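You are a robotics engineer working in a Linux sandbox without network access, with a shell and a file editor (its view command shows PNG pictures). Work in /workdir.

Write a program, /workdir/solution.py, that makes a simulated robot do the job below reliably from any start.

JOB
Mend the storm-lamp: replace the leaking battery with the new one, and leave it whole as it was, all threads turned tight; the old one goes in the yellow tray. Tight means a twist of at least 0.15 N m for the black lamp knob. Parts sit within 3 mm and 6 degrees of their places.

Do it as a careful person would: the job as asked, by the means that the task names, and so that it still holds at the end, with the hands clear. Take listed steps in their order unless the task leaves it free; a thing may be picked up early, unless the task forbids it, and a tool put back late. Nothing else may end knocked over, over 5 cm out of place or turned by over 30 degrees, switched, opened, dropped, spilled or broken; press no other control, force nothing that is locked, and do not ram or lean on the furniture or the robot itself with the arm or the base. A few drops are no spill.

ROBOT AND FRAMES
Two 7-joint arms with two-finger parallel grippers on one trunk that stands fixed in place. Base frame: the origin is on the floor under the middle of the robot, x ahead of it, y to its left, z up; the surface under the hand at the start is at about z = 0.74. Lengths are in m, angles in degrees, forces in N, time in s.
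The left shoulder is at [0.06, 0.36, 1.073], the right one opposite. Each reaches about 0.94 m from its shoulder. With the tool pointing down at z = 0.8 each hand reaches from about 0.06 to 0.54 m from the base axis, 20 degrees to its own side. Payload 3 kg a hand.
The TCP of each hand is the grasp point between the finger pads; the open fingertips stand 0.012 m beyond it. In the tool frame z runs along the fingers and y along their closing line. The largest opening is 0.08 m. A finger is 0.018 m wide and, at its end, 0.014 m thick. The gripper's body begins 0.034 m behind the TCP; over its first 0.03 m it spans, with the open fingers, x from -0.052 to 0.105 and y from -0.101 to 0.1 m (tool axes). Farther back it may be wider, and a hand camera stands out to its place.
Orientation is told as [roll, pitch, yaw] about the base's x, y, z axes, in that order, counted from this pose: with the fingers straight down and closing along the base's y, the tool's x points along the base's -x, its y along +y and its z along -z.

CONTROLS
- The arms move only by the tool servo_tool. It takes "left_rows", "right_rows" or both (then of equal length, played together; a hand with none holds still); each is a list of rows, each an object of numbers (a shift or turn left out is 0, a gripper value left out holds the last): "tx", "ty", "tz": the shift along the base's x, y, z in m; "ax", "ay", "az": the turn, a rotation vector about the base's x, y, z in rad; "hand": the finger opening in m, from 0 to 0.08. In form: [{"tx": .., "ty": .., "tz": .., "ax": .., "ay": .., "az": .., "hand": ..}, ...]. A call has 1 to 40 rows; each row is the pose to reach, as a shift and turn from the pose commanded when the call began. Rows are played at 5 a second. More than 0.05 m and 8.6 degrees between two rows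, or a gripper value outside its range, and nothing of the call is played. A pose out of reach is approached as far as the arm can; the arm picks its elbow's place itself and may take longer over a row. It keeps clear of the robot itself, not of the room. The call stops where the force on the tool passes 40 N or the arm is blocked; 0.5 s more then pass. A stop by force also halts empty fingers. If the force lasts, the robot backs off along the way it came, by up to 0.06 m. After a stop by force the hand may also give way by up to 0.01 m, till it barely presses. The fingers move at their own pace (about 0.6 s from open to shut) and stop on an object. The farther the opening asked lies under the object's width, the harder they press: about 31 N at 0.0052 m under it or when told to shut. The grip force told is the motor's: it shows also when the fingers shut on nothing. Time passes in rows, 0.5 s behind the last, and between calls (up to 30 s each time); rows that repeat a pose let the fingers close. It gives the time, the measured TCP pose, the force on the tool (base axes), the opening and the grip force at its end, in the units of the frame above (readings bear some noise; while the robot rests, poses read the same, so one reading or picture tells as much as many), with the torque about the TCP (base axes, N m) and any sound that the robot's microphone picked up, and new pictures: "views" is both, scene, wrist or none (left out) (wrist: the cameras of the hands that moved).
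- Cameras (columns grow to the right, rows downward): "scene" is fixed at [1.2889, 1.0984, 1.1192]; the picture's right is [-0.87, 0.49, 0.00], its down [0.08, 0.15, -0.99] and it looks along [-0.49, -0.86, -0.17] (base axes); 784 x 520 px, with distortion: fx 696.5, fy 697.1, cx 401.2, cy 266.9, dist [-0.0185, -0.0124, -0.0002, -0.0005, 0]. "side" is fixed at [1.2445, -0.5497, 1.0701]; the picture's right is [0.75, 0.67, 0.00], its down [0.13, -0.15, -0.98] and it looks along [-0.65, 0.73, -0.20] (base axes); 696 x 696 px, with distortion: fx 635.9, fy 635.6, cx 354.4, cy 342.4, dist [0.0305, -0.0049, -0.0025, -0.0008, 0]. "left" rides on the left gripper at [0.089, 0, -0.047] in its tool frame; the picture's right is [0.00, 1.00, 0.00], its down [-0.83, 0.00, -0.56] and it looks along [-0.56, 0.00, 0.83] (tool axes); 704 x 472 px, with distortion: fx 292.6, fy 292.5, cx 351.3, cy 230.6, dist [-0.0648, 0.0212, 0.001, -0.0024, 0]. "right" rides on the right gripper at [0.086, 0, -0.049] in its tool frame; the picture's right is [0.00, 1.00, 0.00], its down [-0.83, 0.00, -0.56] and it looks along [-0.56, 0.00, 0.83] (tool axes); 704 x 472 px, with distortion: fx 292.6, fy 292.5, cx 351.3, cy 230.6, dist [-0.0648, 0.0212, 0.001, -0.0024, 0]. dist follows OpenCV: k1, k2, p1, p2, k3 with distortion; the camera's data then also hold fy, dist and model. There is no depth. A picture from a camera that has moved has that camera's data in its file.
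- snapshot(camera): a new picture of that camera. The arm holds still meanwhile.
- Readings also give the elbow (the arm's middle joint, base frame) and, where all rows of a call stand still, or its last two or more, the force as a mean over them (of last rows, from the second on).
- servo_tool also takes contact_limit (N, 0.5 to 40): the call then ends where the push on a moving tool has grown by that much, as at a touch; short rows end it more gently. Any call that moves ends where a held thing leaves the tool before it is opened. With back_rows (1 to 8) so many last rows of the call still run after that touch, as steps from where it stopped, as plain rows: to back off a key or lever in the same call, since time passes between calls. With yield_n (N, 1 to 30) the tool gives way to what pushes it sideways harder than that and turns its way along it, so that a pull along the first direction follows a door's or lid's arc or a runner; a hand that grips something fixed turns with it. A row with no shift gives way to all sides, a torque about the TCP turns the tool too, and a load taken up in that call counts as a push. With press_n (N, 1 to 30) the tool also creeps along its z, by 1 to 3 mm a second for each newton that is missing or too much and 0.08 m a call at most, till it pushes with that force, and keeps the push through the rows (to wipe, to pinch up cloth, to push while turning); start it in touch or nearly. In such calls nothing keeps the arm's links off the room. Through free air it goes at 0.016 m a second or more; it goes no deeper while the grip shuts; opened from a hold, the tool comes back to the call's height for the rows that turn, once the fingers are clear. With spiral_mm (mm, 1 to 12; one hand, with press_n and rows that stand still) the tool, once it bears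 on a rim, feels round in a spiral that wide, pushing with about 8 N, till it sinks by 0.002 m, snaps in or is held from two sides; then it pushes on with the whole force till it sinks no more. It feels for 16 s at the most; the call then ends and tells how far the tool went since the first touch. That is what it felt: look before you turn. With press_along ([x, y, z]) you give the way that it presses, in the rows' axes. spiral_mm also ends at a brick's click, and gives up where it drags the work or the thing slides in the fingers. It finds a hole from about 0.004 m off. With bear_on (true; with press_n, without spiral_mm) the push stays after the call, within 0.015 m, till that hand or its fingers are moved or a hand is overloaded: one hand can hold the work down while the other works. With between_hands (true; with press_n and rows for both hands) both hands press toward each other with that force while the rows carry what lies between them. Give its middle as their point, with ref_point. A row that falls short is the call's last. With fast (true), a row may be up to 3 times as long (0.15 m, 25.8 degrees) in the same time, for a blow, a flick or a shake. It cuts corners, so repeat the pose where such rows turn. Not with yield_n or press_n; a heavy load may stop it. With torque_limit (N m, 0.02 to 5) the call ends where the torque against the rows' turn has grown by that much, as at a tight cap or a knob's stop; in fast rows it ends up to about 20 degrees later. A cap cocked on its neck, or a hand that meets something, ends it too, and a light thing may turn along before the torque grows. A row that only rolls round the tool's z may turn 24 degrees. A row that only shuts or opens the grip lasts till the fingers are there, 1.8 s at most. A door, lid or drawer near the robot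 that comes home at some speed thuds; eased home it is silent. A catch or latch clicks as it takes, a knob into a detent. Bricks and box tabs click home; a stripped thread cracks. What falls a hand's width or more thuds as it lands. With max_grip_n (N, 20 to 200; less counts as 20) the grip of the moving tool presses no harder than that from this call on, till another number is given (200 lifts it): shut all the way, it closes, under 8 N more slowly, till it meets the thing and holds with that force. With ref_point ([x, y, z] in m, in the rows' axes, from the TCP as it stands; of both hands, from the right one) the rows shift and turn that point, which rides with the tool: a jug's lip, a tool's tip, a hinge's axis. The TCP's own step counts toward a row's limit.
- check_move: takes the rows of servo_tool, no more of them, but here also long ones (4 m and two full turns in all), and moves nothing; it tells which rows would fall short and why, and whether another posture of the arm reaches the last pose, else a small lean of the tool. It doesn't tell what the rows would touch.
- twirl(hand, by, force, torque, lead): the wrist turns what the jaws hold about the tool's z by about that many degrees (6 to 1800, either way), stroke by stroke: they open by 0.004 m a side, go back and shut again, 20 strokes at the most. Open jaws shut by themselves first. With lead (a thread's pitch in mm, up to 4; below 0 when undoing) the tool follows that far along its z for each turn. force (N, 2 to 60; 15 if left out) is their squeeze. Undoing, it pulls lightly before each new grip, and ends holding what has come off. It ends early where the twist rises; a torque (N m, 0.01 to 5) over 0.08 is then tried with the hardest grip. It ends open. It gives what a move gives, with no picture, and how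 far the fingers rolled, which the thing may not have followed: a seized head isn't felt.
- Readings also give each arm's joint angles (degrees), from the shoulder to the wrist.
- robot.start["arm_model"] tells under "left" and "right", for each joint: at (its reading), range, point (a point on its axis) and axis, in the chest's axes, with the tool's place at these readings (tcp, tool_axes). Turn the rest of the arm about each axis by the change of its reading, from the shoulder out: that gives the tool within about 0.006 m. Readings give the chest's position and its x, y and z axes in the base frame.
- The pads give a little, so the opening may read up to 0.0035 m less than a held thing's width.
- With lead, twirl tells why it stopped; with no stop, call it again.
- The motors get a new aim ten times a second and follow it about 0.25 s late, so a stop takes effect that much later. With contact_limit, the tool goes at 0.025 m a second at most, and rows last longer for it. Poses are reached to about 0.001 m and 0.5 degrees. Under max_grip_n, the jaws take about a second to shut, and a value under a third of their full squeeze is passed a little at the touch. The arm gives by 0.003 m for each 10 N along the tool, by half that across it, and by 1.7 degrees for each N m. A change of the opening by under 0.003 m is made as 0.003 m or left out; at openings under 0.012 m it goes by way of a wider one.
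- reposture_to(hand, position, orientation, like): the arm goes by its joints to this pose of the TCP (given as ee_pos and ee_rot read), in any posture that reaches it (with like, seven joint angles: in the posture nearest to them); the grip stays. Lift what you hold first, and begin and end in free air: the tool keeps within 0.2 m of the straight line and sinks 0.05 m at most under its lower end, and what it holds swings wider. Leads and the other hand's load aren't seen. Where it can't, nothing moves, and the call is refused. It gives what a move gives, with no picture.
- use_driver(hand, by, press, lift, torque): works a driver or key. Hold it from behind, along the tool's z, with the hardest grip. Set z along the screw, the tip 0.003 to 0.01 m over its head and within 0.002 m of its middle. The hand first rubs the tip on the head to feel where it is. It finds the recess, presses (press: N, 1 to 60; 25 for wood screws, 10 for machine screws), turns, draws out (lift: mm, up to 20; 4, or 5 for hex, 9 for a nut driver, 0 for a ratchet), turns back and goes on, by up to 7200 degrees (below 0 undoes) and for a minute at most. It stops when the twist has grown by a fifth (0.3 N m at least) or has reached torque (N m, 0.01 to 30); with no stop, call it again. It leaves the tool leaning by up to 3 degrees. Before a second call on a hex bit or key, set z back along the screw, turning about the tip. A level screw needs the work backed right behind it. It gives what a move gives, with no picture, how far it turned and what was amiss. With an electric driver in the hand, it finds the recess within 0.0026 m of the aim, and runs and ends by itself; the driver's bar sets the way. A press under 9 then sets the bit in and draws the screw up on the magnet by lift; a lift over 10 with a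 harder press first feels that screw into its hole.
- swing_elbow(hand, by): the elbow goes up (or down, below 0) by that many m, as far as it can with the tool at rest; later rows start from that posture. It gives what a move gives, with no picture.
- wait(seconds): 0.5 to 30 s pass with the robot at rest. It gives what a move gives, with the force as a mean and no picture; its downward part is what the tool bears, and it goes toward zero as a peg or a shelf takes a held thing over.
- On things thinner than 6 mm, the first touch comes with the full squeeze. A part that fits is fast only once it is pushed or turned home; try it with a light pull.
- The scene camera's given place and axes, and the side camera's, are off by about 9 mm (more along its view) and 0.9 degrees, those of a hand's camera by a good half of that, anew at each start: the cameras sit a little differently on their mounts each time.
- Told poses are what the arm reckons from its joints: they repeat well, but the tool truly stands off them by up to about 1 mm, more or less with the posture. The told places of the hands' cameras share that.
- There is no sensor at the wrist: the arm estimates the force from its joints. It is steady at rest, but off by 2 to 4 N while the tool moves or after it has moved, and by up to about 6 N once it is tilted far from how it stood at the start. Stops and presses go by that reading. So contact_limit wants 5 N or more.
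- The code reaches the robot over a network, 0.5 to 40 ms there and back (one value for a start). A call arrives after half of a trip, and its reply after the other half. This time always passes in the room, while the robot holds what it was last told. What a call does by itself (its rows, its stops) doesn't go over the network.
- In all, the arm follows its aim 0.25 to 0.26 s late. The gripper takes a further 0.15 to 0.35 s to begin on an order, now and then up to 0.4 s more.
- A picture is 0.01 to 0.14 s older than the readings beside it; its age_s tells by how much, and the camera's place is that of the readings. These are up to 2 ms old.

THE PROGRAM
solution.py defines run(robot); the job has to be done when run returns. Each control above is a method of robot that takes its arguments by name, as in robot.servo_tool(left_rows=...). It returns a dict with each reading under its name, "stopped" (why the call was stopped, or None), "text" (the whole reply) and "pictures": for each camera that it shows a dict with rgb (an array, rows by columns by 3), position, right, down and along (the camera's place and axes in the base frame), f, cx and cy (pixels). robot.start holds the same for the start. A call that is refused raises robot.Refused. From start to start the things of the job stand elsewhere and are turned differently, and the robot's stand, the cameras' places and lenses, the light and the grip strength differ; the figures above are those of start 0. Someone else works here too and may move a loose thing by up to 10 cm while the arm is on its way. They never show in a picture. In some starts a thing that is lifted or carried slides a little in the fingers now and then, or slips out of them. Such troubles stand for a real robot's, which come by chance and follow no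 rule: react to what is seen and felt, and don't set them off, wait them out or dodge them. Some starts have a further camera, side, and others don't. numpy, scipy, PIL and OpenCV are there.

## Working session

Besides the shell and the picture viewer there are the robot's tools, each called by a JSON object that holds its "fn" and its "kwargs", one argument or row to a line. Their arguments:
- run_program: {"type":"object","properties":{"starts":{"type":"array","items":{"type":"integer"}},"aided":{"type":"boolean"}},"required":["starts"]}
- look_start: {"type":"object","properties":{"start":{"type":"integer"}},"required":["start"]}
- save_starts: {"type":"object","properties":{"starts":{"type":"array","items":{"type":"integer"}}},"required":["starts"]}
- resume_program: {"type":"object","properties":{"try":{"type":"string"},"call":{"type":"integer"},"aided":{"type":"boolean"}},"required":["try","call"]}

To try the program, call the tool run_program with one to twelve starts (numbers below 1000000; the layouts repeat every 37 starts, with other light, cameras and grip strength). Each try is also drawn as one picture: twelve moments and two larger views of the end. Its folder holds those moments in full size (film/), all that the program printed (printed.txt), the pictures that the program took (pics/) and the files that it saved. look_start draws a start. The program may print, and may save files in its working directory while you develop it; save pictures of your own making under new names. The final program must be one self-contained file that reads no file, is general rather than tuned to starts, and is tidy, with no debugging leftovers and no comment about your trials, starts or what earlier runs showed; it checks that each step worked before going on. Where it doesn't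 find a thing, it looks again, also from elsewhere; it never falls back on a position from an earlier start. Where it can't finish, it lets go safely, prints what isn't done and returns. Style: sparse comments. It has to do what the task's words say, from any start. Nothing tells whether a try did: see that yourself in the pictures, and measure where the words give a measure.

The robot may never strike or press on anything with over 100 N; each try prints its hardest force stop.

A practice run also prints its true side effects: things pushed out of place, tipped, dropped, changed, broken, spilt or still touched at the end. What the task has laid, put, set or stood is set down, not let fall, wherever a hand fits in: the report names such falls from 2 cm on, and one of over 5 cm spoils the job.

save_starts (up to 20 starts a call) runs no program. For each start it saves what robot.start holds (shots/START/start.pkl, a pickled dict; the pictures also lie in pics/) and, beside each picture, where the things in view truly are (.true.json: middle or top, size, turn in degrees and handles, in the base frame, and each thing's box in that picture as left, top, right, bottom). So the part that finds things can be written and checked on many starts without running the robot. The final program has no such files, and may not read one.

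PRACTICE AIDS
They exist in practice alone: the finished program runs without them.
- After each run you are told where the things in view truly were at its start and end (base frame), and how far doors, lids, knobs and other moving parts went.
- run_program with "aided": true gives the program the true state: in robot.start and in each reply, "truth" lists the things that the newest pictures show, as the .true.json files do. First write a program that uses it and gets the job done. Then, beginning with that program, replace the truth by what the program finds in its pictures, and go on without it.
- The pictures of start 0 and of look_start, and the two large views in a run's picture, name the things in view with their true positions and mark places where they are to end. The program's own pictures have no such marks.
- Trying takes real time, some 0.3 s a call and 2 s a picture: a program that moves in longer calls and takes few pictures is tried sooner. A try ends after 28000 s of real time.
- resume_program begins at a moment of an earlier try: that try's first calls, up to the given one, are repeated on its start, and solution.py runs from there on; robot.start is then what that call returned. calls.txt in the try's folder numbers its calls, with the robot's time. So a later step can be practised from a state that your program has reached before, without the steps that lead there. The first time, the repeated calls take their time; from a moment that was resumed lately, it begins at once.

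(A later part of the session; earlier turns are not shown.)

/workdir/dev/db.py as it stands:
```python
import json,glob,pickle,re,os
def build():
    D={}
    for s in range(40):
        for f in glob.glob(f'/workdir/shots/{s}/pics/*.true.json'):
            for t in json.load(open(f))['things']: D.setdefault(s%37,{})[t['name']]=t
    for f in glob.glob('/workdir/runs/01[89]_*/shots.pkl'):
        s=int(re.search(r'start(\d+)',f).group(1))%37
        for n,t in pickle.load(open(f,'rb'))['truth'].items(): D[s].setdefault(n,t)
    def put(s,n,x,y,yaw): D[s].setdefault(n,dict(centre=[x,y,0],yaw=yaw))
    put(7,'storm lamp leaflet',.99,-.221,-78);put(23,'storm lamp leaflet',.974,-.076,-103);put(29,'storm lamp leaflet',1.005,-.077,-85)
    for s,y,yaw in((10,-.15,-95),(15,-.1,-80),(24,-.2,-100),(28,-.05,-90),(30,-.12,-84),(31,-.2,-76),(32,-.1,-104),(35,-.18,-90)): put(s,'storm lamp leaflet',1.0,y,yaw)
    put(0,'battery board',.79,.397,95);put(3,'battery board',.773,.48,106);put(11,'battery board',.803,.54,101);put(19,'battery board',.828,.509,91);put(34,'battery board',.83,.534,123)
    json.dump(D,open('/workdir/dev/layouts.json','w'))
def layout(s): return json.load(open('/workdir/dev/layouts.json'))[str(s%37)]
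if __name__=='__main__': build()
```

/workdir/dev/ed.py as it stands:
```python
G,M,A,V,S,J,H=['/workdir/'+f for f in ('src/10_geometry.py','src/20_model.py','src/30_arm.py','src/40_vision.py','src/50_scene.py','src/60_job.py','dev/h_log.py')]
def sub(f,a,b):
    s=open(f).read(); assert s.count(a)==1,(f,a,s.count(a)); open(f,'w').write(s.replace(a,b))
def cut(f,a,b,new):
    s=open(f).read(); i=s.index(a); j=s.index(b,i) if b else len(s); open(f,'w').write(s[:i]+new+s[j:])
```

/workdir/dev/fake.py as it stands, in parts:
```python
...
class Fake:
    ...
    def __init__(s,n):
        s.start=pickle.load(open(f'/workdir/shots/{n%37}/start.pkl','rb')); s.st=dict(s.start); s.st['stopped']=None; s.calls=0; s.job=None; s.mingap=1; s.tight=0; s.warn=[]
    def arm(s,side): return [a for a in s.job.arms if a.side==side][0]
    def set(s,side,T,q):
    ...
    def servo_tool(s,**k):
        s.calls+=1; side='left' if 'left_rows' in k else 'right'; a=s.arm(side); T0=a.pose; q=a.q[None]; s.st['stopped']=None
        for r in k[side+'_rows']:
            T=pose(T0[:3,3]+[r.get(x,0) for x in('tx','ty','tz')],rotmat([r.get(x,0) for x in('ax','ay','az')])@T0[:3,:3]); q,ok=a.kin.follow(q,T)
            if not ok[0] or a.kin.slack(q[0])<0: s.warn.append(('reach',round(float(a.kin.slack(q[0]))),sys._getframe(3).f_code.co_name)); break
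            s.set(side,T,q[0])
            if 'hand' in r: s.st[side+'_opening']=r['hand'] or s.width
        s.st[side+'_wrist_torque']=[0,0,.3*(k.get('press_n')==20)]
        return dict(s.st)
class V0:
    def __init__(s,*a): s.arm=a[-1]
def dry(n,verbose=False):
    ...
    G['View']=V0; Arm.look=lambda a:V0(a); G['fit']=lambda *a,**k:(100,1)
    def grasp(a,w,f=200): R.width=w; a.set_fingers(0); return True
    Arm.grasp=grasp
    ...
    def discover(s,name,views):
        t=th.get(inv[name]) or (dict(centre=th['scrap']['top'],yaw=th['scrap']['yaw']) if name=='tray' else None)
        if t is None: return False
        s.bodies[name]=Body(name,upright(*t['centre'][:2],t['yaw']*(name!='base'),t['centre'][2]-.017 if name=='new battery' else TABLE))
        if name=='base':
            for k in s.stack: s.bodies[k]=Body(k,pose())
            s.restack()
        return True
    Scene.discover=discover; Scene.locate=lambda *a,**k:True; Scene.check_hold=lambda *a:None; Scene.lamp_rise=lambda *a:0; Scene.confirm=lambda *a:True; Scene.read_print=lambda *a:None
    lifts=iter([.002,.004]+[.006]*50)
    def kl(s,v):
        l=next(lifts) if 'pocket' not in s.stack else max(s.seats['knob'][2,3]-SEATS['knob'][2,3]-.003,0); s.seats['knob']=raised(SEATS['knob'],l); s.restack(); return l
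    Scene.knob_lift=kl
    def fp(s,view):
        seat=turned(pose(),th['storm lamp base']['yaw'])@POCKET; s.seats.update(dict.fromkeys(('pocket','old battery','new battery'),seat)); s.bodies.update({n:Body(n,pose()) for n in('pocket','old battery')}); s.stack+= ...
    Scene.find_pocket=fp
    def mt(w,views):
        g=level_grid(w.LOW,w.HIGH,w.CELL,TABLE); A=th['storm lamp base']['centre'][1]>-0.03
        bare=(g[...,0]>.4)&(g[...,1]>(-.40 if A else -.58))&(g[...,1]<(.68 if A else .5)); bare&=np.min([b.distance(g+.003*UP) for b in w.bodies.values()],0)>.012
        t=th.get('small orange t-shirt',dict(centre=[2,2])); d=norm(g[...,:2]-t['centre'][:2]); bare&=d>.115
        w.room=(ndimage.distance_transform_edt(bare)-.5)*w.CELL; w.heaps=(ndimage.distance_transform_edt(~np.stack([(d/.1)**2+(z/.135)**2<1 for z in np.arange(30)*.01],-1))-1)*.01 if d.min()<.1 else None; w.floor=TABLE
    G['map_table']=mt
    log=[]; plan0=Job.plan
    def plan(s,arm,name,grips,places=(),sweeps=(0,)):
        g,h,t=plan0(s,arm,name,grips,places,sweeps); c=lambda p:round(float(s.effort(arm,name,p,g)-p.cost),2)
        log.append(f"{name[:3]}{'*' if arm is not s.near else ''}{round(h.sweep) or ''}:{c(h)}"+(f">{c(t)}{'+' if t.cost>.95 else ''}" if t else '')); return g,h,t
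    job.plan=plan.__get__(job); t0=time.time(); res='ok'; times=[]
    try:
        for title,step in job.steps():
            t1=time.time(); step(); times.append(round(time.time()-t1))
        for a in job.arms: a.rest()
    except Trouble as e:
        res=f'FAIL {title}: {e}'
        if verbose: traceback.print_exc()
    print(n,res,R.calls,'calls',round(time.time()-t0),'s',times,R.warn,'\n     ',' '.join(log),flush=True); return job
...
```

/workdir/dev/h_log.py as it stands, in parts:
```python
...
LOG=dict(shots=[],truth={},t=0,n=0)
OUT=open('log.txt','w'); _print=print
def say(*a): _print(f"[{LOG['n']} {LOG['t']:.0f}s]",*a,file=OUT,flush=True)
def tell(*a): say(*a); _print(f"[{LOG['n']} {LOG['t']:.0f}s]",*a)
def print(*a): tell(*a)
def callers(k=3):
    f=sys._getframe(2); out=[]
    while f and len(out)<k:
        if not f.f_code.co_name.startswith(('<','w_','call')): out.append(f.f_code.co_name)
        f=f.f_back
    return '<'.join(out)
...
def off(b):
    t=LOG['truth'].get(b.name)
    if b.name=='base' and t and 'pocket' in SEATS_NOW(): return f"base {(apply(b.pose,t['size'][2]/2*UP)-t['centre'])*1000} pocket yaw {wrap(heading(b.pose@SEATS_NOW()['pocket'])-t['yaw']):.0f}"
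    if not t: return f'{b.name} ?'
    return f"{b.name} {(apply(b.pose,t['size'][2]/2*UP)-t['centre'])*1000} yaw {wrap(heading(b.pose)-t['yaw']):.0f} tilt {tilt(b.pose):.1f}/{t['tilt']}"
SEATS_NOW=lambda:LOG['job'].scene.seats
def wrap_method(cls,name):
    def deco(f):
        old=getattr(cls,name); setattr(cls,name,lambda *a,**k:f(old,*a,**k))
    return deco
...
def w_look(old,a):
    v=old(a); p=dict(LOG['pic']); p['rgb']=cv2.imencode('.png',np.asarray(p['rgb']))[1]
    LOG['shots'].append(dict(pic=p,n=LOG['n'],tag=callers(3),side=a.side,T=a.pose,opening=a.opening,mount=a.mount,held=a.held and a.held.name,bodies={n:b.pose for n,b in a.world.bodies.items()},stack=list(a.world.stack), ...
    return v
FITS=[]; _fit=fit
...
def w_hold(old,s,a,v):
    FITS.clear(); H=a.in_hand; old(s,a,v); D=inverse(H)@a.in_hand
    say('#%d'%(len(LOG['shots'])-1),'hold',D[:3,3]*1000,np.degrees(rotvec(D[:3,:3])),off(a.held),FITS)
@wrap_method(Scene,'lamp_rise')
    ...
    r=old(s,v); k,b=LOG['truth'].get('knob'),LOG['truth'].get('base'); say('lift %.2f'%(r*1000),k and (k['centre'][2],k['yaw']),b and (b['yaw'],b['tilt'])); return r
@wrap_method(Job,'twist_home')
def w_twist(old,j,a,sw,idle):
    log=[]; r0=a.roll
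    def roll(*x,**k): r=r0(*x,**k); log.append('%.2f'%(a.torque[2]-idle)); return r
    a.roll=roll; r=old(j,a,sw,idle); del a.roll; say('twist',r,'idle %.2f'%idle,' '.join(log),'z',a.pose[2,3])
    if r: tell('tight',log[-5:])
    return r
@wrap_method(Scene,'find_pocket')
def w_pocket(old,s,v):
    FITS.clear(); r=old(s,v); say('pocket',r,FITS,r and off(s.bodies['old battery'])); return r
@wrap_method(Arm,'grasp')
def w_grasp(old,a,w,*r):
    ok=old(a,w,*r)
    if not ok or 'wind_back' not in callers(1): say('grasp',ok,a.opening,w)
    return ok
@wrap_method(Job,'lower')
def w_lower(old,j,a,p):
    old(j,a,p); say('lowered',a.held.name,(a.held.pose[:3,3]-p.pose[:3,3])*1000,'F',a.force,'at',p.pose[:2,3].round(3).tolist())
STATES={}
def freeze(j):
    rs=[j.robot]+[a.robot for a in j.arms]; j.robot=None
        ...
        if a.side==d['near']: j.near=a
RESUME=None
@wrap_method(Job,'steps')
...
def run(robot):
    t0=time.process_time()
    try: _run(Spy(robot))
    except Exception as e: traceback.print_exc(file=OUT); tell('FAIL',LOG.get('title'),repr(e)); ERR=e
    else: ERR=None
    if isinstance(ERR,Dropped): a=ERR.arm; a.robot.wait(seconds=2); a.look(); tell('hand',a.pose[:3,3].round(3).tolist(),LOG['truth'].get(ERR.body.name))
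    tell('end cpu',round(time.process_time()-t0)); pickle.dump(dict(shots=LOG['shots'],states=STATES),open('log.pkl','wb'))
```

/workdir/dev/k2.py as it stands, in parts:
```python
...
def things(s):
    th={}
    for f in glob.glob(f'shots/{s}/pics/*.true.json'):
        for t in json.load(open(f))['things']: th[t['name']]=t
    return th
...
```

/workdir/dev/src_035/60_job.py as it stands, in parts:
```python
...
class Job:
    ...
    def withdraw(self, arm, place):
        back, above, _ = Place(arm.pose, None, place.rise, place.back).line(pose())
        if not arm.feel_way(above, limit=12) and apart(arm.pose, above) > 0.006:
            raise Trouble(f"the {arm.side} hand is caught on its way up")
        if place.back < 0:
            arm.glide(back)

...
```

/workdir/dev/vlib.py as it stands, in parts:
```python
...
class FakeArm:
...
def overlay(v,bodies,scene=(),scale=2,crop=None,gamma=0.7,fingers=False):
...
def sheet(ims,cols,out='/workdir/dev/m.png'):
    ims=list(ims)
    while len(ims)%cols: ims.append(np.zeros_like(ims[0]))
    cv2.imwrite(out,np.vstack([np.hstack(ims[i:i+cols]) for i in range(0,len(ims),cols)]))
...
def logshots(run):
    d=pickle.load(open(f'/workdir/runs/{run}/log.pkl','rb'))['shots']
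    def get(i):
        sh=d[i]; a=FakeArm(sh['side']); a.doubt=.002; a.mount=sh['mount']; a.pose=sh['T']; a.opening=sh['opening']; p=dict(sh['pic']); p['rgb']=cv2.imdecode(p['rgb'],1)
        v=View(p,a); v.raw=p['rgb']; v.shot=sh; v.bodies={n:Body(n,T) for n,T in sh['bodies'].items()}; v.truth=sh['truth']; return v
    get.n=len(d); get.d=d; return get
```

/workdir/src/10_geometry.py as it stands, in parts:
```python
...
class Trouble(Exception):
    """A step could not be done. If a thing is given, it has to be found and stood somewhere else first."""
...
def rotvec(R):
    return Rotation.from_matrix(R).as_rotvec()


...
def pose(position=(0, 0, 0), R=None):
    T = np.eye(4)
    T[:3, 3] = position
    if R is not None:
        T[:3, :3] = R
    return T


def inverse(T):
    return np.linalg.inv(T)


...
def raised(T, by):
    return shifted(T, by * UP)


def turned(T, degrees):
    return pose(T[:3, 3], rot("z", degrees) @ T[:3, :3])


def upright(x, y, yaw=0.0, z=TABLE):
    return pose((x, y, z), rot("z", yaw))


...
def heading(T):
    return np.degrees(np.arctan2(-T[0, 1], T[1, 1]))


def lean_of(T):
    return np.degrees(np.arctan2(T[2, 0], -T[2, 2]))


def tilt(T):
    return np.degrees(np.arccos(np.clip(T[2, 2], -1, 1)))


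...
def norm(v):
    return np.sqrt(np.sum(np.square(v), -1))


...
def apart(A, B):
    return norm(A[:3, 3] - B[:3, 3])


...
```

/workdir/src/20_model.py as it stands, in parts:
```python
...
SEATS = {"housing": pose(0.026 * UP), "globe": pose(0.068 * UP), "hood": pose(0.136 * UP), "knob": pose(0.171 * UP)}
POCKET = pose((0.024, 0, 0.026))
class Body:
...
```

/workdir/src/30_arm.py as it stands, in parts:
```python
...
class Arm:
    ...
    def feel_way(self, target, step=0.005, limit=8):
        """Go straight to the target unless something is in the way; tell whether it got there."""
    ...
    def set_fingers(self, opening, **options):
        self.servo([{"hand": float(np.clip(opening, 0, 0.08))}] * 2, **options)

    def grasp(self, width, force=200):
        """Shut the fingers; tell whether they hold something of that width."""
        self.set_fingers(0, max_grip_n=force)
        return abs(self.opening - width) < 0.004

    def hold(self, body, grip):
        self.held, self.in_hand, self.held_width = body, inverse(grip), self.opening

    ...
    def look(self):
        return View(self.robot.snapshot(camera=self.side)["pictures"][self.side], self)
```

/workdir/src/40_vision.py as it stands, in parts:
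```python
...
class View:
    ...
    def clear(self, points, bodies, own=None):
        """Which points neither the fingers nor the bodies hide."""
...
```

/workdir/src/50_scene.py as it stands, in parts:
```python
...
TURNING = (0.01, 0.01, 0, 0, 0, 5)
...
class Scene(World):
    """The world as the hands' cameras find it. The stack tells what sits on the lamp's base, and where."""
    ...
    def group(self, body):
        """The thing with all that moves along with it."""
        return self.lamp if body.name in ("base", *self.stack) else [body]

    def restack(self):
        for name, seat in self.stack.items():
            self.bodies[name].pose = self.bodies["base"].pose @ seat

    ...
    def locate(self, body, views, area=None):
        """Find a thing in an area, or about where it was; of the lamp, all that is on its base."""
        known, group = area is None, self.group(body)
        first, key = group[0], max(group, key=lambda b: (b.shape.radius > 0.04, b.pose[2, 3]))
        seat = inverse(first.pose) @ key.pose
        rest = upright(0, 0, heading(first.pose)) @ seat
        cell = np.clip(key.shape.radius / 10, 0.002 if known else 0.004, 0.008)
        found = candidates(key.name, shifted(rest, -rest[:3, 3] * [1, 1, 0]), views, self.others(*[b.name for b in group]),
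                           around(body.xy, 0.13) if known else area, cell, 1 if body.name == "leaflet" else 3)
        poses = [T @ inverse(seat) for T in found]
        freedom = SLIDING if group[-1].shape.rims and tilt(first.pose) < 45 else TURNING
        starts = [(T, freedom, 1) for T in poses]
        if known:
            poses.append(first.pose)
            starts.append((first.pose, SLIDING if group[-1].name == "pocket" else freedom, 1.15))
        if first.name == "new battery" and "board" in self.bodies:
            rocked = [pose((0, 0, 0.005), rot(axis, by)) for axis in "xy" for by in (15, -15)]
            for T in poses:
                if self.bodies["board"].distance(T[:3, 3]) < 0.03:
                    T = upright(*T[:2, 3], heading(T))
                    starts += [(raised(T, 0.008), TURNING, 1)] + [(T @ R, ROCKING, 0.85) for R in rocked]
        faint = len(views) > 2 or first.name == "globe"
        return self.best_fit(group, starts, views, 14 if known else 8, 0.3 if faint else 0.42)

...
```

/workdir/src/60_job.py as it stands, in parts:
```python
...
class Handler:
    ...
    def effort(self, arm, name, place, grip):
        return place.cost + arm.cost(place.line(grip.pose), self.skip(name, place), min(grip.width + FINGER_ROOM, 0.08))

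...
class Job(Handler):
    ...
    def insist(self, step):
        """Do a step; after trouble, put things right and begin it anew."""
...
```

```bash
    """Where a thing stands. The hand comes from back behind it, sinks by rise, and may then roll by sweep."""

    @property
    def pose(self):
        return self.support.pose @ self.T if self.support else self.T

    def line(self, grip):
        at = self.pose @ grip
        above = raised(at, self.rise)
        rolled = [turned(at, self.sweep * k / 3) for k in (1, 2, 3) if self.sweep]
        return [shifted(above, -self.back * unit(at[:3, 0] * [1, 1, 0])), above, at] + rolled


class Handler:
    """Takes things and puts them down."""

    def __init__(self, robot):
        self.scene = Scene(robot)
        self.things, self.stack = self.scene.bodies, self.scene.stack

    def on_lamp(self, name, T, cost=0.0):
        """The place of a part that sits at T on the base."""
        if name in OVER_ROD:
            over, back = OVER_ROD[name]
            return Place(T, self.things["base"], max(ROD_TOP + over - T[2, 3], 0.019), back, cost=cost)
        rise, back = (0.04, 0) if name == "base" else (0.1, -0.045)
        return Place(T, self.things["base"], rise, back, cost=cost)

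    def place_of(self, name, sweep=0):
        if name not in ("base", *self.stack):
            return Place(pose(), self.things[name])
        return self.on_lamp(name, self.stack.get(name, pose()), -abs(sweep) / 400)._replace(sweep=sweep)

    def is_lamp(self, place):
        return place.support is self.things["base"]

    def skip(self, name, place):
        return ("table", name, "base", *self.stack) if self.is_lamp(place) else ("table", name)

    def effort(self, arm, name, place, grip):
        return place.cost + arm.cost(place.line(grip.pose), self.skip(name, place), min(grip.width + FINGER_ROOM, 0.08))

    def best_place(self, arm, name, grip, places, most=np.inf):
        """The least effort below most with which a gripped thing goes on one of the places, and that place."""
        choice = None
        for tried, place in enumerate(sorted(places, key=lambda place: place.cost)):
            if place.cost + 0.15 + 0.002 * tried >= most:
                break
            place = place._replace(T=place.T @ grip.rest)
            effort = self.effort(arm, name, place, grip)
            if effort < most:
                most, choice = effort, place
        return most, choice

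    def plan(self, arm, name, grips, places=None, sweeps=(0,)):
        """The best grip, the way to take the thing with it, and the best of the places to put it."""
        picks, least = [], np.inf
        ways = itertools.product(grips, [self.place_of(name, sweep) for sweep in sweeps])
        for grip, here in sorted(ways, key=lambda way: way[0].cost + way[1].cost):
            if places is not None or grip.cost + here.cost + 0.1 < least:
                picks.append((grip.cost + self.effort(arm, name, here, grip), grip, here))
                least = min(least, picks[-1][0])
        picks = sorted((pick for pick in picks if pick[0] < np.inf), key=lambda pick: pick[0])
        if picks and places is None:
            return (*picks[0][1:], None)
        best, choice = np.inf, None
        for rank, (spent, grip, here) in enumerate(picks):
            effort, there = self.best_place(arm, name, grip, places[:40000 // len(picks)], best - spent - 0.02 * rank)
            if there:
                best, choice = spent + effort, (grip, here, there)
        if choice is None:
            raise Trouble(f"the {arm.side} arm can't move the {name} where it has to go",
                          None if name in ("base", *self.stack) else self.things[name])
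        return choice

    def seize(self, name, grips, places=lambda: None, sweeps=(0,)):
        """Shut the fingers on a thing; tell the grip, the way back from it and the place chosen for it."""
        arm, body = self.scene.arm, self.things[name]
        lay = tilt(body.pose)
        for attempt in range(6):
            grip, here, there = self.plan(arm, name, grips, places(), sweeps)
            opening = min(grip.width + FINGER_ROOM, 0.08)
            arm.set_fingers(opening)
            arm.travel(here.line(grip.pose), self.skip(name, here), opening)
            before, view = body.pose, arm.look()
            moved = self.scene.track(body, view)
            if name == "new battery" and name not in self.stack:
                self.scene.read_print(body, [view])
            if abs(tilt(body.pose) - lay) > 30:
                break
            if moved > 0.015 or askew(before, body.pose) > 10:
                continue
            _, above, at = here.line(grip.pose)[:3]
            arm.glide(above)
            if arm.feel_way(at) and (self.scene.confirm(body, arm.look()) or attempt and moved < 0.002):
                arm.feel_way(here.pose @ grip.pose)
                if arm.grasp(grip.width, grip.force):
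                    return grip, here, there
                arm.set_fingers(opening)
            self.withdraw(here)
        raise Trouble(f"the {name} could not be gripped", None if name in ("base", *self.stack) else body)

    def withdraw(self, place):
        """Leave a place by the way that leads to it."""
        arm = self.scene.arm
        back, above, _ = Place(arm.pose, None, place.rise, place.back).line(pose())
        if not arm.feel_way(above, limit=12) and arm.touching:
            raise Trouble(f"the {arm.side} hand is caught on its way up")
        if place.back < 0:
            arm.glide(back)

    def lift(self, body, grip, place):
        """Lift a gripped thing clear; put it down again if it sticks or the lamp comes along."""
        arm, start, seat = self.scene.arm, self.scene.arm.pose, self.stack.pop(body.name, None)
        arm.hold(body, grip.pose)
        try:
            if seat is not None and body.name in ("knob", "old battery"):
                arm.feel_way(raised(start, 0.008), 0.002, limit=15)
                if arm.touching or self.scene.lamp_rise(arm.look(), 0.007) > 0.003:
                    raise Trouble(f"the {body.name} does not come off")
            self.withdraw(place._replace(rise=start[2, 3] + place.rise - arm.pose[2, 3]))
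        except Trouble:
            if arm.held:
                arm.feel_way(start, 0.002)
                arm.release()
                self.stack.update({} if seat is None else {body.name: seat})
            raise
        slide = self.scene.check_hold(arm, arm.look())
        if slide > 0.004:
            arm.rise_to(arm.pose[2, 3] + slide)

    def lower(self, place):
        """Bring the held thing down on its place, feeling for it and trying again beside a miss."""
        arm, body = self.scene.arm, self.scene.arm.held
        for nudge in NUDGES if self.is_lamp(place) else NUDGES[:3]:
            arm.travel(place.line(inverse(arm.in_hand)), self.skip(body.name, place))
            view = arm.look()
            slide = self.scene.check_hold(arm, view)
            if place.support and self.scene.track(place.support, view) > 0.015:
                continue
            if slide > 0.004:
                arm.rise_to(arm.pose[2, 3] + slide)
            _, above, at = place.line(nudge @ inverse(arm.in_hand))[:3]
            arm.glide(above)
            if arm.feel_way(raised(at, 0.012)):
                arm.feel_way(raised(at, -0.001), 0.002)
            if arm.pose[2, 3] - at[2, 3] < (0.008 if arm.touching and not self.is_lamp(place) else 0.003):
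                return
            self.withdraw(place._replace(rise=above[2, 3] - arm.pose[2, 3]))
        self.scene.shun(place.pose[:2, 3])
        raise Trouble(f"the {body.name} does not go into its place")

    def put(self, place):
        arm, body = self.scene.arm, self.scene.arm.held
        self.lower(place)
        arm.release()
        body.pose = place.pose
        if self.is_lamp(place):
            self.scene.stack_up(body)
        self.withdraw(place)
        if tilt(body.pose) > 1:
            self.scene.search(body)
        else:
            self.scene.track(body, arm.look())

    def transfer(self, arm, name, grips, places):
        self.scene.use(arm)
        grip, here, there = self.seize(name, grips, places)
        self.lift(self.things[name], grip, here)
        self.put(there)


# ---------------------------------------------------------------- the job

MOST_TURNS, LEAST_TWIST, TWIST_NOISE = 14, 0.17, 0.1
SWEEPS = (270, 180, 120)
TRIES = 4


class Job(Handler):
    def __init__(self, robot):
        super().__init__(robot)
        self.start = robot.start
        self.near = self.astray = None
        self.reserved = np.zeros((0, 4))

    # ---- where things go meanwhile

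    def table_places(self, name, arms, reserved=()):
        spots, cost = self.scene.free_spots(self.things[name], reserved)
        reach = np.max([norm(spots[:, :2] - arm.kin.shoulder[:2]) for arm in arms], 0)
        cost += 0.8 * norm(spots[:, :2] - self.things["base"].xy) + 3 * np.maximum(reach - 0.7, 0)
        cost += 3 * np.maximum(0.5 - spots[:, 0], 0)
        return [Place(pose(spots[i], rot("z", yaw)), cost=cost[i])
                for i in np.argsort(cost)[:150] for yaw in range(0, 360, 45)]

    def parking(self, name):
        return self.table_places(name, [self.near, self.scene.arm], self.reserved if name in SEATS else ())

    def choose_bench(self, name):
        """A place where a battery changes between the grip for the pocket and a grip from above, by either arm."""
        arms = [self.near, self.scene.closest("tray"), self.scene.closest("new battery")]
        best, bench = np.inf, None
        for tried, place in enumerate(self.table_places(name, arms)):
            if place.cost + 0.4 + 0.001 * tried >= best:
                break
            total = self.effort(self.near, name, place, POCKET_GRIP)
            for arm in dict.fromkeys(arms):
                least = np.inf
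                for grip in TOP_GRIPS:
                    if total + grip.cost < best and grip.cost + 0.2 < least:
                        least = min(least, grip.cost + self.effort(arm, name, place, grip) - place.cost)
                total += least
            if total < best:
                best, bench = total, place
        if bench is None:
            raise Trouble("there is no room on the table to hand the batteries over")
        return bench

    def pocket(self, turn=0):
        return self.on_lamp("old battery", turned(pose(), turn) @ self.scene.seat("old battery"))

    def pocket_turn(self):
        """By how much the base had best be turned for the hand to get at the pocket."""
        costs = {yaw: self.effort(self.near, "old battery", self.pocket(yaw), POCKET_GRIP) for yaw in range(-180, 180, 10)}
        return min(costs, key=lambda yaw: 0.4 * (yaw != 0) * ("pocket" in self.stack) + abs(yaw) / 2000
                   + np.mean([min(costs[wrap(yaw + slip)], 2) for slip in (-10, 0, 0, 10)]) + costs[yaw] / 2)

    def reserve_room(self):
        """Note where the hands will be for the batteries, so that no part is parked there."""
        parts = {name: self.things.pop(name) for name in self.stack}
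        try:
            pocket, bench = self.pocket(self.pocket_turn()), self.choose_bench("new battery")
        finally:
            self.things.update(parts)
        hand = self.near.hand_spheres(0.062)
        self.reserved = np.vstack(
            [np.column_stack([apply(T, hand[:, :3]), hand[:, 3] + 0.025]) for place in (pocket, bench)
             for T in place.line(POCKET_GRIP.pose)]
            + [(*T[:2, 3], TABLE + 0.09, 0.125) for T in (bench.pose, self.things["tray"].pose, self.things["new battery"].pose)])

    # ---- the knob

    def stroke(self, degrees, step, press, **options):
        """The hand presses down as it turns, or the lamp would turn along or rock."""
        self.scene.arm.roll(degrees, step, press_n=press, press_along=[0, 0, -1], **options)
        return self.scene.arm.torque[2]

    def wind_back(self, grip, sweep, axis):
        """Let go of the knob, roll back and grip it anew; tell how far it stands over its seat.

        The hand keeps to its axis while the knob is near it, so that the lamp doesn't wander.
        """
        arm = self.scene.arm
        arm.set_fingers(grip.width + FINGER_ROOM)
        arm.roll(-sweep)
        lift = self.scene.knob_lift(arm.look())
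        target = apply(self.things["knob"].pose, grip.pose[:3, 3])
        off = axis - target[:2]
        target[:2] += unit(off) * min(norm(off), 0.003)
        arm.glide(pose(target, tool(heading(arm.pose), lean_of(grip.pose))))
        if not arm.grasp(grip.width):
            raise Trouble("the knob is not between the fingers")
        return lift

    def unscrew(self):
        self.scene.use(self.near)
        grip, here, _ = self.seize("knob", GRIPS["knob"], sweeps=SWEEPS)
        axis, lifts = self.things["knob"].xy, [0.0]
        for count in itertools.count(1):
            if lifts[-1] < PITCH / 2:
                self.stroke(here.sweep, 8, min(15 + 5 * count, 30))
            else:
                self.stroke(here.sweep, 15, 10)
            turns = count * here.sweep / 360
            if turns > THREAD / PITCH + 0.3 and lifts[-1] > THREAD - PITCH or turns > MOST_TURNS:
                break
            lifts.append(self.wind_back(grip, here.sweep, axis))
        self.near.release()
        self.near.rise_to(self.things["knob"].pose[2, 3] + 0.042)

    def twist_home(self, sweep, loose):
        """Turn the knob on in short steps; tell whether it got tight. Twists read while it ran free go into loose."""
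        rising = []
        while sweep < -2 or rising and sweep < 12:
            step = -2 if rising else -12
            rising.append(self.stroke(step, 4, 20))
            sweep -= step
            twist = np.mean(rising[-9:]) - np.median(loose)
            if twist < LEAST_TWIST:
                loose += rising
                rising = []
            elif len(rising) > 3 and twist > LEAST_TWIST + 2.4 * TWIST_NOISE / np.sqrt(len(rising[-9:])):
                return True
        return False

    def tighten(self):
        arm = self.scene.use(self.near)
        grip, here, _ = self.seize("knob", GRIPS["knob"], sweeps=[-sweep for sweep in SWEEPS])
        axis, lift, loose = self.things["knob"].xy, self.stack["knob"][2, 3] - SEATS["knob"][2, 3], [0.0]
        for count in range(1, MOST_TURNS * 360 // -here.sweep):
            start = heading(arm.pose)
            if min(lift, THREAD + PITCH * (count * here.sweep / 360 + 1.5)) > (1.1 - here.sweep / 360) * PITCH:
                loose.append(self.stroke(here.sweep, 15, 20, torque_limit=0.5))
            elif self.twist_home(here.sweep, loose):
                arm.release()
                arm.rise_to(self.things["knob"].pose[2, 3] + 0.042)
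                if self.scene.knob_lift(arm.look()) > 0.003:
                    raise Trouble("the knob is tight before it is down")
                return
            lift = self.wind_back(grip, 30 - (start - heading(arm.pose) + 30) % 360, axis)
        raise Trouble("the knob does not get tight")

    # ---- the steps; each may be begun anew

    def take_stock(self):
        scene = self.scene
        views = [View(self.start["pictures"][arm.side], arm) for arm in scene.arms if self.near is None]
        for arm in scene.arms:
            arm.glide(raised(arm.pose, max(1.15 - arm.pose[2, 3], 0.002)), 0.045)
        first, scene.arm = sorted(scene.arms, key=lambda arm: abs(arm.pose[1, 3]))
        self.near = scene.use(first)
        views += scene.survey(SURVEYS[0])
        scene.find("base", views)
        scene.find("leaflet", views)
        scene.floor = TABLE + 0.15
        near = self.near = scene.use(scene.closest("base"))
        grip, here, _ = self.plan(near, "knob", GRIPS["knob"], sweeps=SWEEPS)
        for part in (1, 0.5, 0):
            near.travel([near.eased(raised(turned(here.pose @ grip.pose, part * here.sweep), 0.05))])
            views.append(near.look())
        for arm in sorted(scene.arms, key=lambda arm: arm is not near):
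            for reach in (30, 6) if arm is near else (12,):
                fit(scene.lamp, [v for v in views if v.arm is arm], [], SLIDING if arm is near else FIXED, reach, calibrate=True)
            arm.doubt = 0.002
        scene.locate(self.things["leaflet"], views)
        scene.find("tray", views)
        scene.discover("board", views)
        scene.find("new battery", views)
        map_table(scene, views)
        self.reserve_room()

    def take_off(self, name):
        if name == "knob" and name in self.stack:
            self.unscrew()
        if name in self.stack:
            self.transfer(self.near, name, GRIPS[name], partial(self.parking, name))

    def turn_base(self, goal):
        arm, base = self.scene.use(self.near), self.things["base"]
        for _ in range(5):
            by = wrap(goal - heading(base.pose))
            if abs(by) < 4:
                return
            grip, here, _ = self.seize("base", GRIPS["base"], sweeps=(by, by / 2))
            start = arm.pose
            arm.feel_way(raised(start, 0.004), 0.002, limit=15)
            arm.roll(here.sweep, 8)
            arm.feel_way(raised(arm.pose, -0.0045), 0.002, limit=12)
            base.pose = turned(base.pose, heading(arm.pose) - heading(start))
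            self.scene.restack()
            arm.release()
            self.withdraw(here)
            self.scene.track(base, arm.look())
        raise Trouble("the base could not be turned")

    def open_pocket(self):
        arm, base = self.scene.use(self.near), self.things["base"]
        for side in range(4):
            if "pocket" in self.stack:
                return self.turn_base(heading(base.pose) + self.pocket_turn())
            options = [pose(base.pose[:3, 3] + 0.23 * UP, tool(yaw + 15 * side, 20)) for yaw in range(0, 360, 60)]
            arm.travel([min(options, key=lambda T: arm.cost([T]))])
            view = arm.look()
            if self.scene.track(base, view) < np.inf:
                self.scene.find_pocket(view)
        raise Trouble("the old battery is not to be seen")

    def to_bench(self, name):
        bench = self.choose_bench(name)
        if name in self.stack:
            self.transfer(self.near, name, [POCKET_GRIP], lambda: [bench])
        else:
            self.transfer(self.scene.closest(name), name, TOP_GRIPS,
                          lambda: [Place(turned(bench.pose, yaw), cost=abs(yaw) / 100) for yaw in range(-180, 180, 15)])

    def discard(self):
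        name, tray = "old battery", self.things["tray"]
        self.to_bench(name)
        self.transfer(self.scene.closest("tray"), name, TOP_GRIPS,
                      lambda: [Place(pose(TRAY_FLOOR * UP, rot("z", yaw)), tray) for yaw in range(0, 360, 15)])
        if norm(self.things[name].xy - tray.xy) > 0.03:
            raise Trouble("the old battery is not in the tray", self.things[name])

    def insert(self):
        name = "new battery"
        if name in self.stack:
            return
        for _ in range(3):
            self.to_bench(name)
            if self.effort(self.near, name, self.place_of(name), POCKET_GRIP) < 0.8:
                break
        self.transfer(self.near, name, [POCKET_GRIP], lambda: [self.pocket()])

    def mount(self, name):
        if name not in self.stack:
            self.transfer(self.near, name, GRIPS[name],
                          lambda: [self.on_lamp(name, turned(self.scene.seat(name), yaw), 1.0 * (yaw != 0 and name != "knob"))
                                   for yaw in range(0, 360, 30)])

    def steps(self):
        return [("finding the things", self.take_stock),
                *((f"taking the {name} off", partial(self.take_off, name)) for name in reversed(SEATS)),
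                ("getting at the old battery", self.open_pocket),
                ("putting the old battery in the tray", self.discard),
                ("putting the new battery in", self.insert),
                ("turning the base back", partial(self.turn_base, 0)),
                *((f"putting the {name} back", partial(self.mount, name)) for name in SEATS),
                ("tightening the knob", self.tighten),
                ("taking the hands away", self.rest)]

    def rest(self):
        for arm in (self.scene.arm, *self.scene.arms):
            arm.rest()

    # ---- after trouble

    def free_hand(self):
        """Stand what the hand holds on the table, and get the hand clear."""
        arm = self.scene.arm
        if not arm.held:
            return arm.back_off()
        name = arm.held.name
        _, place = self.best_place(arm, name, Grip(inverse(arm.in_hand), arm.held_width, 0, 0), self.parking(name))
        if place is None:
            raise Trouble(f"there is no room for the {name}")
        self.put(place)

    def stow(self, body):
        """Find a thing and stand it upright on a new free place, a quarter turn at a time."""
        self.scene.search(body)
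        self.scene.shun(body.xy)
        for _ in range(4):
            seated = body.name in self.stack
            self.transfer(self.near if seated else self.scene.closest(body.name), body.name,
                          GRIPS[body.name] if seated else righting_grips(body), partial(self.parking, body.name))
            if tilt(body.pose) < 10:
                return
        raise Trouble(f"the {body.name} could not be stood up", body)

    def insist(self, step):
        """Do a step; after trouble, put things right and begin it anew."""
        for attempt in range(TRIES):
            try:
                if attempt:
                    self.free_hand()
                if self.astray:
                    self.stow(self.astray)
                    self.astray = None
                return step()
            except Trouble as trouble:
                if attempt == TRIES - 1:
                    raise
                self.astray = trouble.body or self.astray

    def give_up(self):
        arm = self.scene.arm
        with suppress(Exception):
            self.free_hand()
        with suppress(Exception):
            if arm.held:
                arm.feel_way(raised(arm.pose, TABLE - arm.held.foot))
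                arm.release()
            arm.back_off()
            self.rest()


def run(robot):
    job = Job(robot)
    steps = job.steps()
    for done, (_, step) in enumerate(steps):
        try:
            job.insist(step)
        except Exception as trouble:
            job.give_up()
            print(f"Stopped because {trouble}. Not done: {', '.join(title for title, _ in steps[done:])}.")
            return
    print("The lamp is whole and tight with the new battery in it; the old one is in the tray.")
E
cat > dev/e37.py <<'E'
from ed import *
sub(G,'from functools','from contextlib import suppress\nfrom functools')
sub(M,'ROD_TOP = 0.182\n','ROD_TOP, PITCH, THREAD = 0.182, 0.001, 0.006\n')
sub(A,'''        return self.read(self.robot.servo_tool(**{self.side + "_rows": rows}, **options))
''','''        try:
            return self.read(self.robot.servo_tool(**{self.side + "_rows": rows}, **options))
        except self.robot.Refused as refusal:
            raise Trouble(f"a move was refused ({refusal})") from refusal
''')
E
(cd dev && python e37.py) && ./build.sh && python -c "import solution" && wc -l solution.py
```

```text
1728 solution.py
```

```bash
cd /workdir && cat > dev/e38.py <<'E'
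from ed import *
sub(S,'''        seat = inverse(first.pose) @ key.pose
        rest = upright(0, 0, heading(first.pose)) @ seat
''','''        seat, stands = inverse(first.pose) @ key.pose, tilt(first.pose) < 45
        rest = upright(0, 0, heading(first.pose)) @ seat if stands else first.pose
''')
sub(S,'SLIDING if group[-1].shape.rims and tilt(first.pose) < 45 else TURNING','SLIDING if group[-1].shape.rims and stands else TURNING')
sub(S,'if first.name == "new battery" and "board" in self.bodies:','if first.name == "new battery" and stands and "board" in self.bodies:')
sub(J,'''            if tilt(body.pose) < 10:
                return
''','''            if tilt(body.pose) < 10:
                body.pose = upright(*body.xy, heading(body.pose))
                return
''')
sub(J,'''                self.stack.update({} if seat is None else {body.name: seat})
''','''                if seat is not None:
                    self.stack[body.name] = seat
                    self.scene.restack()
''')
sub(J,'if not arm.feel_way(above, limit=12) and arm.touching:','if not arm.feel_way(above, limit=12) and apart(arm.pose, above) > 0.006:')
sub(J,'step = -2 if rising else -12','step = -3 if rising else -12')
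sub(J,'elif len(rising) > 3 and','elif len(rising) > 4 and')
sub(A,'''        self.set_fingers(0, max_grip_n=force)
''','''        self.held_width = width
        self.set_fingers(0, max_grip_n=force)
''')
sub(A,'self.held, self.in_hand, self.held_width = body, inverse(grip), self.opening','self.held, self.in_hand = body, inverse(grip)')
# ---- harness
sub(H,'''    if b.name=='base' and t and 'pocket' in SEATS_NOW()''','''    if b.name=='base' and t and 'pocket' in SEATS_NOW()''')
sub(H,"LOG['job'].scene.seats","LOG['job'].scene.stack")
sub(H,"stack=list(a.world.stack)","stack=dict(a.world.stack)")
sub(H,"H=a.in_hand; old(s,a,v); D=inverse(H)@a.in_hand\n    say('#%d'%(len(LOG['shots'])-1),'hold',D[:3,3]*1000,np.degrees(rotvec(D[:3,:3])),off(a.held),FITS)",
 "H=a.in_hand; r=old(s,a,v); D=inverse(H)@a.in_hand\n    (tell if r>.004 else say)('#%d'%(len(LOG['shots'])-1),'hold',D[:3,3]*1000,np.degrees(rotvec(D[:3,:3])),off(a.held),FITS); return r")
cut(H,"@wrap_method(Job,'twist_home')","@wrap_method(Scene,'find_pocket')",'''@wrap_method(Job,'twist_home')
def w_twist(old,j,sw,loose):
    a=j.scene.arm; log=[]; r0=a.roll; idle=np.median(loose)
    def roll(*x,**k): r=r0(*x,**k); log.append('%.2f'%(a.torque[2]-idle)+'.'*(x[0]>-5)); return r
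    a.roll=roll; r=old(j,sw,loose); del a.roll; say('twist',r,'idle %.2f'%idle,' '.join(log),'z',a.pose[2,3])
    if r: tell('tight',' '.join(log[-7:]))
    return r
@wrap_method(Scene,'locate_fallen')
def w_fallen(old,s,b,views,area):
    FITS.clear(); t0=time.process_time(); r=old(s,b,views,area); tell('#%d'%(len(LOG['shots'])-1),'fallen',r,len(views),off(b),b.name in s.stack,sorted(FITS,key=lambda f:-f[0]*f[1])[:1],'cpu %d'%(time.process_time()-t0)); return r
@wrap_method(Handler,'plan')
def w_plan(old,j,a,name,grips,*r,**k):
    t0=time.process_time(); g,h,t=old(j,a,name,grips,*r,**k); c=lambda p:round(float(j.effort(a,name,p,g)-p.cost),2)
    say('plan',a.side,name,'lean %d/%d'%(lean_of(g.pose),lean_of(h.pose@g.pose)),'sweep',h.sweep,c(h),t and (c(t),'tilt %d'%tilt(t.pose)),'cpu %d'%(time.process_time()-t0)); return g,h,t
_init=Trouble.__init__
def w_trouble(s,text,body=None): _init(s,text,body); tell('TROUBLE',LOG.get('title'),':',text,'<',callers(4)[:0],LOG['job'].scene.arm.pose[:3,3].round(2).tolist())
Trouble.__init__=w_trouble
@wrap_method(Job,'give_up')
def w_give(old,j): traceback.print_exc(file=OUT); old(j)
''')
cut(H,"@wrap_method(Job,'lower')","RESUME=None",'''@wrap_method(Handler,'lower')
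def w_lower(old,j,p):
    old(j,p); a=j.scene.arm; say('lowered',a.held.name,(a.held.pose[:3,3]-p.pose[:3,3])*1000,'F',a.force,'at',p.pose[:2,3].round(3).tolist())
STATES={}
def freeze(j):
    s=j.scene
    return pickle.dumps(dict(scene={k:v for k,v in vars(s).items() if k not in('bodies','arms','arm','stack')},stack=dict(s.stack),bodies={n:b.pose for n,b in j.things.items()},near=j.near and j.near.side,arm=s.arm.side,arms=[dict(mount=a.mount,doubt=a.doubt,held_width=a.held_width) for a in s.arms],reserved=j.reserved))
def thaw(j,blob):
    d=pickle.loads(blob); vars(j.scene).update(d['scene']); j.things.update({n:Body(n,T) for n,T in d['bodies'].items()}); j.reserved=d['reserved']; j.stack.clear(); j.stack.update(d['stack'])
    for a,s in zip(j.scene.arms,d['arms']):
        vars(a).update(s)
        if a.side==d['near']: j.near=a
        if a.side==d['arm']: j.scene.arm=a
''')
sub(H,"    if isinstance(ERR,Dropped): a=ERR.arm; a.robot.wait(seconds=2); a.look(); tell('hand',a.pose[:3,3].round(3).tolist(),LOG['truth'].get(ERR.body.name))\n","")
sub(H,"def print(*a): tell(*a)","def print(*a): tell(str(a[0])[:110 if 'Stopped' in a[0] else 17])")
# ---- fake
F='/workdir/dev/fake.py'
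sub(F,"for a in s.job.arms if","for a in s.job.scene.arms if")
sub(F,"Scene.check_hold=lambda *a:None","Scene.check_hold=lambda *a:0")
cut(F,"        l=next(lifts)","    Scene.knob_lift","        l=next(lifts) if 'pocket' not in s.stack else max(s.stack['knob'][2,3]-SEATS['knob'][2,3]-.003,0); s.stack['knob']=raised(SEATS['knob'],l); s.restack(); return l\n")
cut(F,"        seat=turned(pose(),th[","    Scene.find_pocket","        seat=turned(pose(),th['storm lamp base']['yaw'])@POCKET; s.stack.update(dict.fromkeys(('pocket','old battery'),seat)); s.bodies.update({n:Body(n,pose()) for n in('pocket','old battery')}); s.restack(); return True\n")
sub(F,"def grasp(a,w,f=200): R.width=w;","def grasp(a,w,f=200): R.width=a.held_width=w;")
sub(F,".3*(k.get('press_n')==20)",".4*(k.get('press_n')==20 and 'torque_limit' not in k)")
sub(F,"places=(),sweeps","places=None,sweeps")
sub(F,"{round(h.sweep) or ''}:","{round(h.sweep) or ''}{'/%d'%round(lean_of(g.pose)) if name in('knob','base') and abs(lean_of(g.pose))>1 else ''}:")
sub(F,"step(); times","job.insist(step); times")
sub(F,"        for a in job.arms: a.rest()\n","")
sub(F,"    job.plan=plan","    def init(s,text,body=None): Exception.__init__(s,text); s.body=body; log.append('!!'+text)\n    Trouble.__init__=init; Scene.locate_fallen=lambda *a:True\n    job.plan=plan")
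sub(F,"s.start=pickle","s.start=pickle")
E
(cd dev && python e38.py && grep -n "def discover" -A9 fake.py | head -12; (timeout 550 python fake.py 0 25 2 > /tmp/f1.txt 2>&1 & timeout 550 python fake.py 19 12 5 > /tmp/f2.txt 2>&1; wait); cat /tmp/f1.txt /tmp/f2.txt)
```

```text
32:    def discover(s,name,views):
33-        t=th.get(inv[name]) or (dict(centre=th['scrap']['top'],yaw=th['scrap']['yaw']) if name=='tray' else None)
34-        if t is None: return False
35-        s.bodies[name]=Body(name,upright(*t['centre'][:2],t['yaw']*(name!='base'),t['centre'][2]-.017 if name=='new battery' else TABLE))
36-        if name=='base':
37-            for k in s.stack: s.bodies[k]=Body(k,pose())
38-            s.restack()
39-        return True
40-    Scene.discover=discover; Scene.locate=lambda *a,**k:True; Scene.check_hold=lambda *a:0; Scene.lamp_rise=lambda *a:0; Scene.confirm=lambda *a:True; Scene.read_print=lambda *a:None
41-    lifts=iter([.002,.004]+[.006]*50)
0 ok 352 calls 19 s [3, 2, 1, 0, 1, 1, 3, 2, 1, 1, 1, 1, 0, 2, 0] [] 
      kno270:0.4 kno270:0.4 kno:0.47>0.2 hoo:0.03>0.01 glo:0.13>0.04 hou:0.31>0.01 bas50:0.21 old:0.09>0.39 old*:0.2>0.61 new:0.61>0.28 new:0.39>0.09 bas-50:0.21 hou:0.1>0.35 glo:0.07>0.14 hoo:0.02>0.03 kno:0.2>0.09 kno-270:0.47
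25 ok 332 calls 18 s [3, 2, 0, 0, 1, 0, 2, 2, 0, 1, 0, 1, 2, 1, 1] [] 
      kno270:0.68 kno270:0.68 kno/-8:0.51>0.09 hoo:0.06>0.02 glo:0.16>0.04 hou:0.35>0.1 old:0.14>0.15 old*:0.16>0.61 new:0.11>0.17 new:0.15>0.14 hou:0.14>0.35 glo:0.07>0.17 hoo:0.02>0.43 kno:0.04>0.39 kno-270:0.77
2 ok 357 calls 22 s [3, 2, 0, 1, 0, 2, 4, 3, 1, 1, 1, 1, 1, 1, 1] [] 
      kno270:0.63 kno270:0.63 kno/-8:0.51>0.12 hoo:0.06>0.04 glo:0.18>0.05 hou:0.38>0.0 bas40/-8:0.26 old:0.23>0.13 old*:0.1>0.66 new:0.14>0.28 new:0.13>0.23 bas-40/-8:0.26 hou:0.1>0.46 glo:0.07>0.2 hoo:0.03>0.32 kno:0.11>0.33 kno-270:0.7
19 ok 331 calls 21 s [3, 2, 1, 0, 2, 0, 2, 4, 0, 1, 0, 1, 1, 1, 1] [] 
      kno270:0.59 kno270:0.59 kno/8:0.51>0.13 hoo:0.25>0.13 glo:0.16>0.07 hou:0.35>0.06 old:0.29>0.32 old*:0.06>0.7 new:0.81>0.1 new:0.51>0.29 hou:0.12>0.35 glo:0.08>0.16 hoo:0.02>0.25 kno:0.09>0.29 kno-270:0.67
12 ok 358 calls 18 s [2, 2, 1, 0, 0, 1, 2, 3, 1, 1, 1, 1, 1, 1, 1] [] 
      kno270:0.53 kno270:0.53 kno:0.6>0.18 hoo:0.16>0.01 glo:0.16>0.02 hou:0.34>0.06 bas80:0.35 old:0.13>0.15 old*:0.16>0.62 new:0.42>0.17 new:0.15>0.13 bas-80:0.35 hou:0.11>0.38 glo:0.05>0.17 hoo:0.02>0.16 kno:0.11>0.23 kno-270:0.6
5 ok 356 calls 24 s [2, 3, 3, 0, 2, 1, 1, 4, 1, 2, 0, 1, 0, 2, 1] [] 
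      kno270:0.42 kno270:0.42 kno:0.5>0.29 hoo:0.06>0.36 glo:0.15>0.1 hou:0.33>0.09+ bas10:0.24 old:0.16>0.12 old*:0.1>0.79 new:0.92>0.11 new:0.05>0.16 bas-10:0.24 hou:0.12>0.33 glo:0.14>0.15 hoo:0.35>0.06 kno:0.29>0.12 kno-270:0.5
```

```bash
cd /workdir && cat > dev/tr1.py <<'E'
from vlib import *
ims=[]
for run in sorted(glob.glob('/workdir/runs/034_*')):
    run=os.path.basename(run); g=logshots(run)
    for i in range(g.n):
        sh=g.d[i]
        if sh['held']=='old battery' and 'tray' in sh['truth'] and norm(sh['T'][:2,3]-sh['truth']['tray']['centre'][:2])<.06:
            v=g(i); t=sh['truth']['tray']; b=Body('tray',upright(*t['centre'][:2],t['yaw'])); ims.append(overlay(v,[b],[v.bodies['old battery']],3,330)); print(run,i,t); break
sheet(ims[:8],4)
E
python dev/tr1.py | head -3
```

```text
034_start38 46 {'name': 'yellow tray', 'centre': [0.765, -0.222, 0.751], 'size': [0.12, 0.09, 0.022], 'yaw': 80.0, 'tilt': 0, 'foot_top_z': [0.74, 0.762]}
034_start40 49 {'name': 'yellow tray', 'centre': [0.838, -0.077, 0.751], 'size': [0.12, 0.09, 0.022], 'yaw': 104.0, 'tilt': 0, 'foot_top_z': [0.74, 0.762]}
034_start41 43 {'name': 'yellow tray', 'centre': [0.768, -0.141, 0.751], 'size': [0.12, 0.09, 0.022], 'yaw': 110.0, 'tilt': 0, 'foot_top_z': [0.74, 0.762]}
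```

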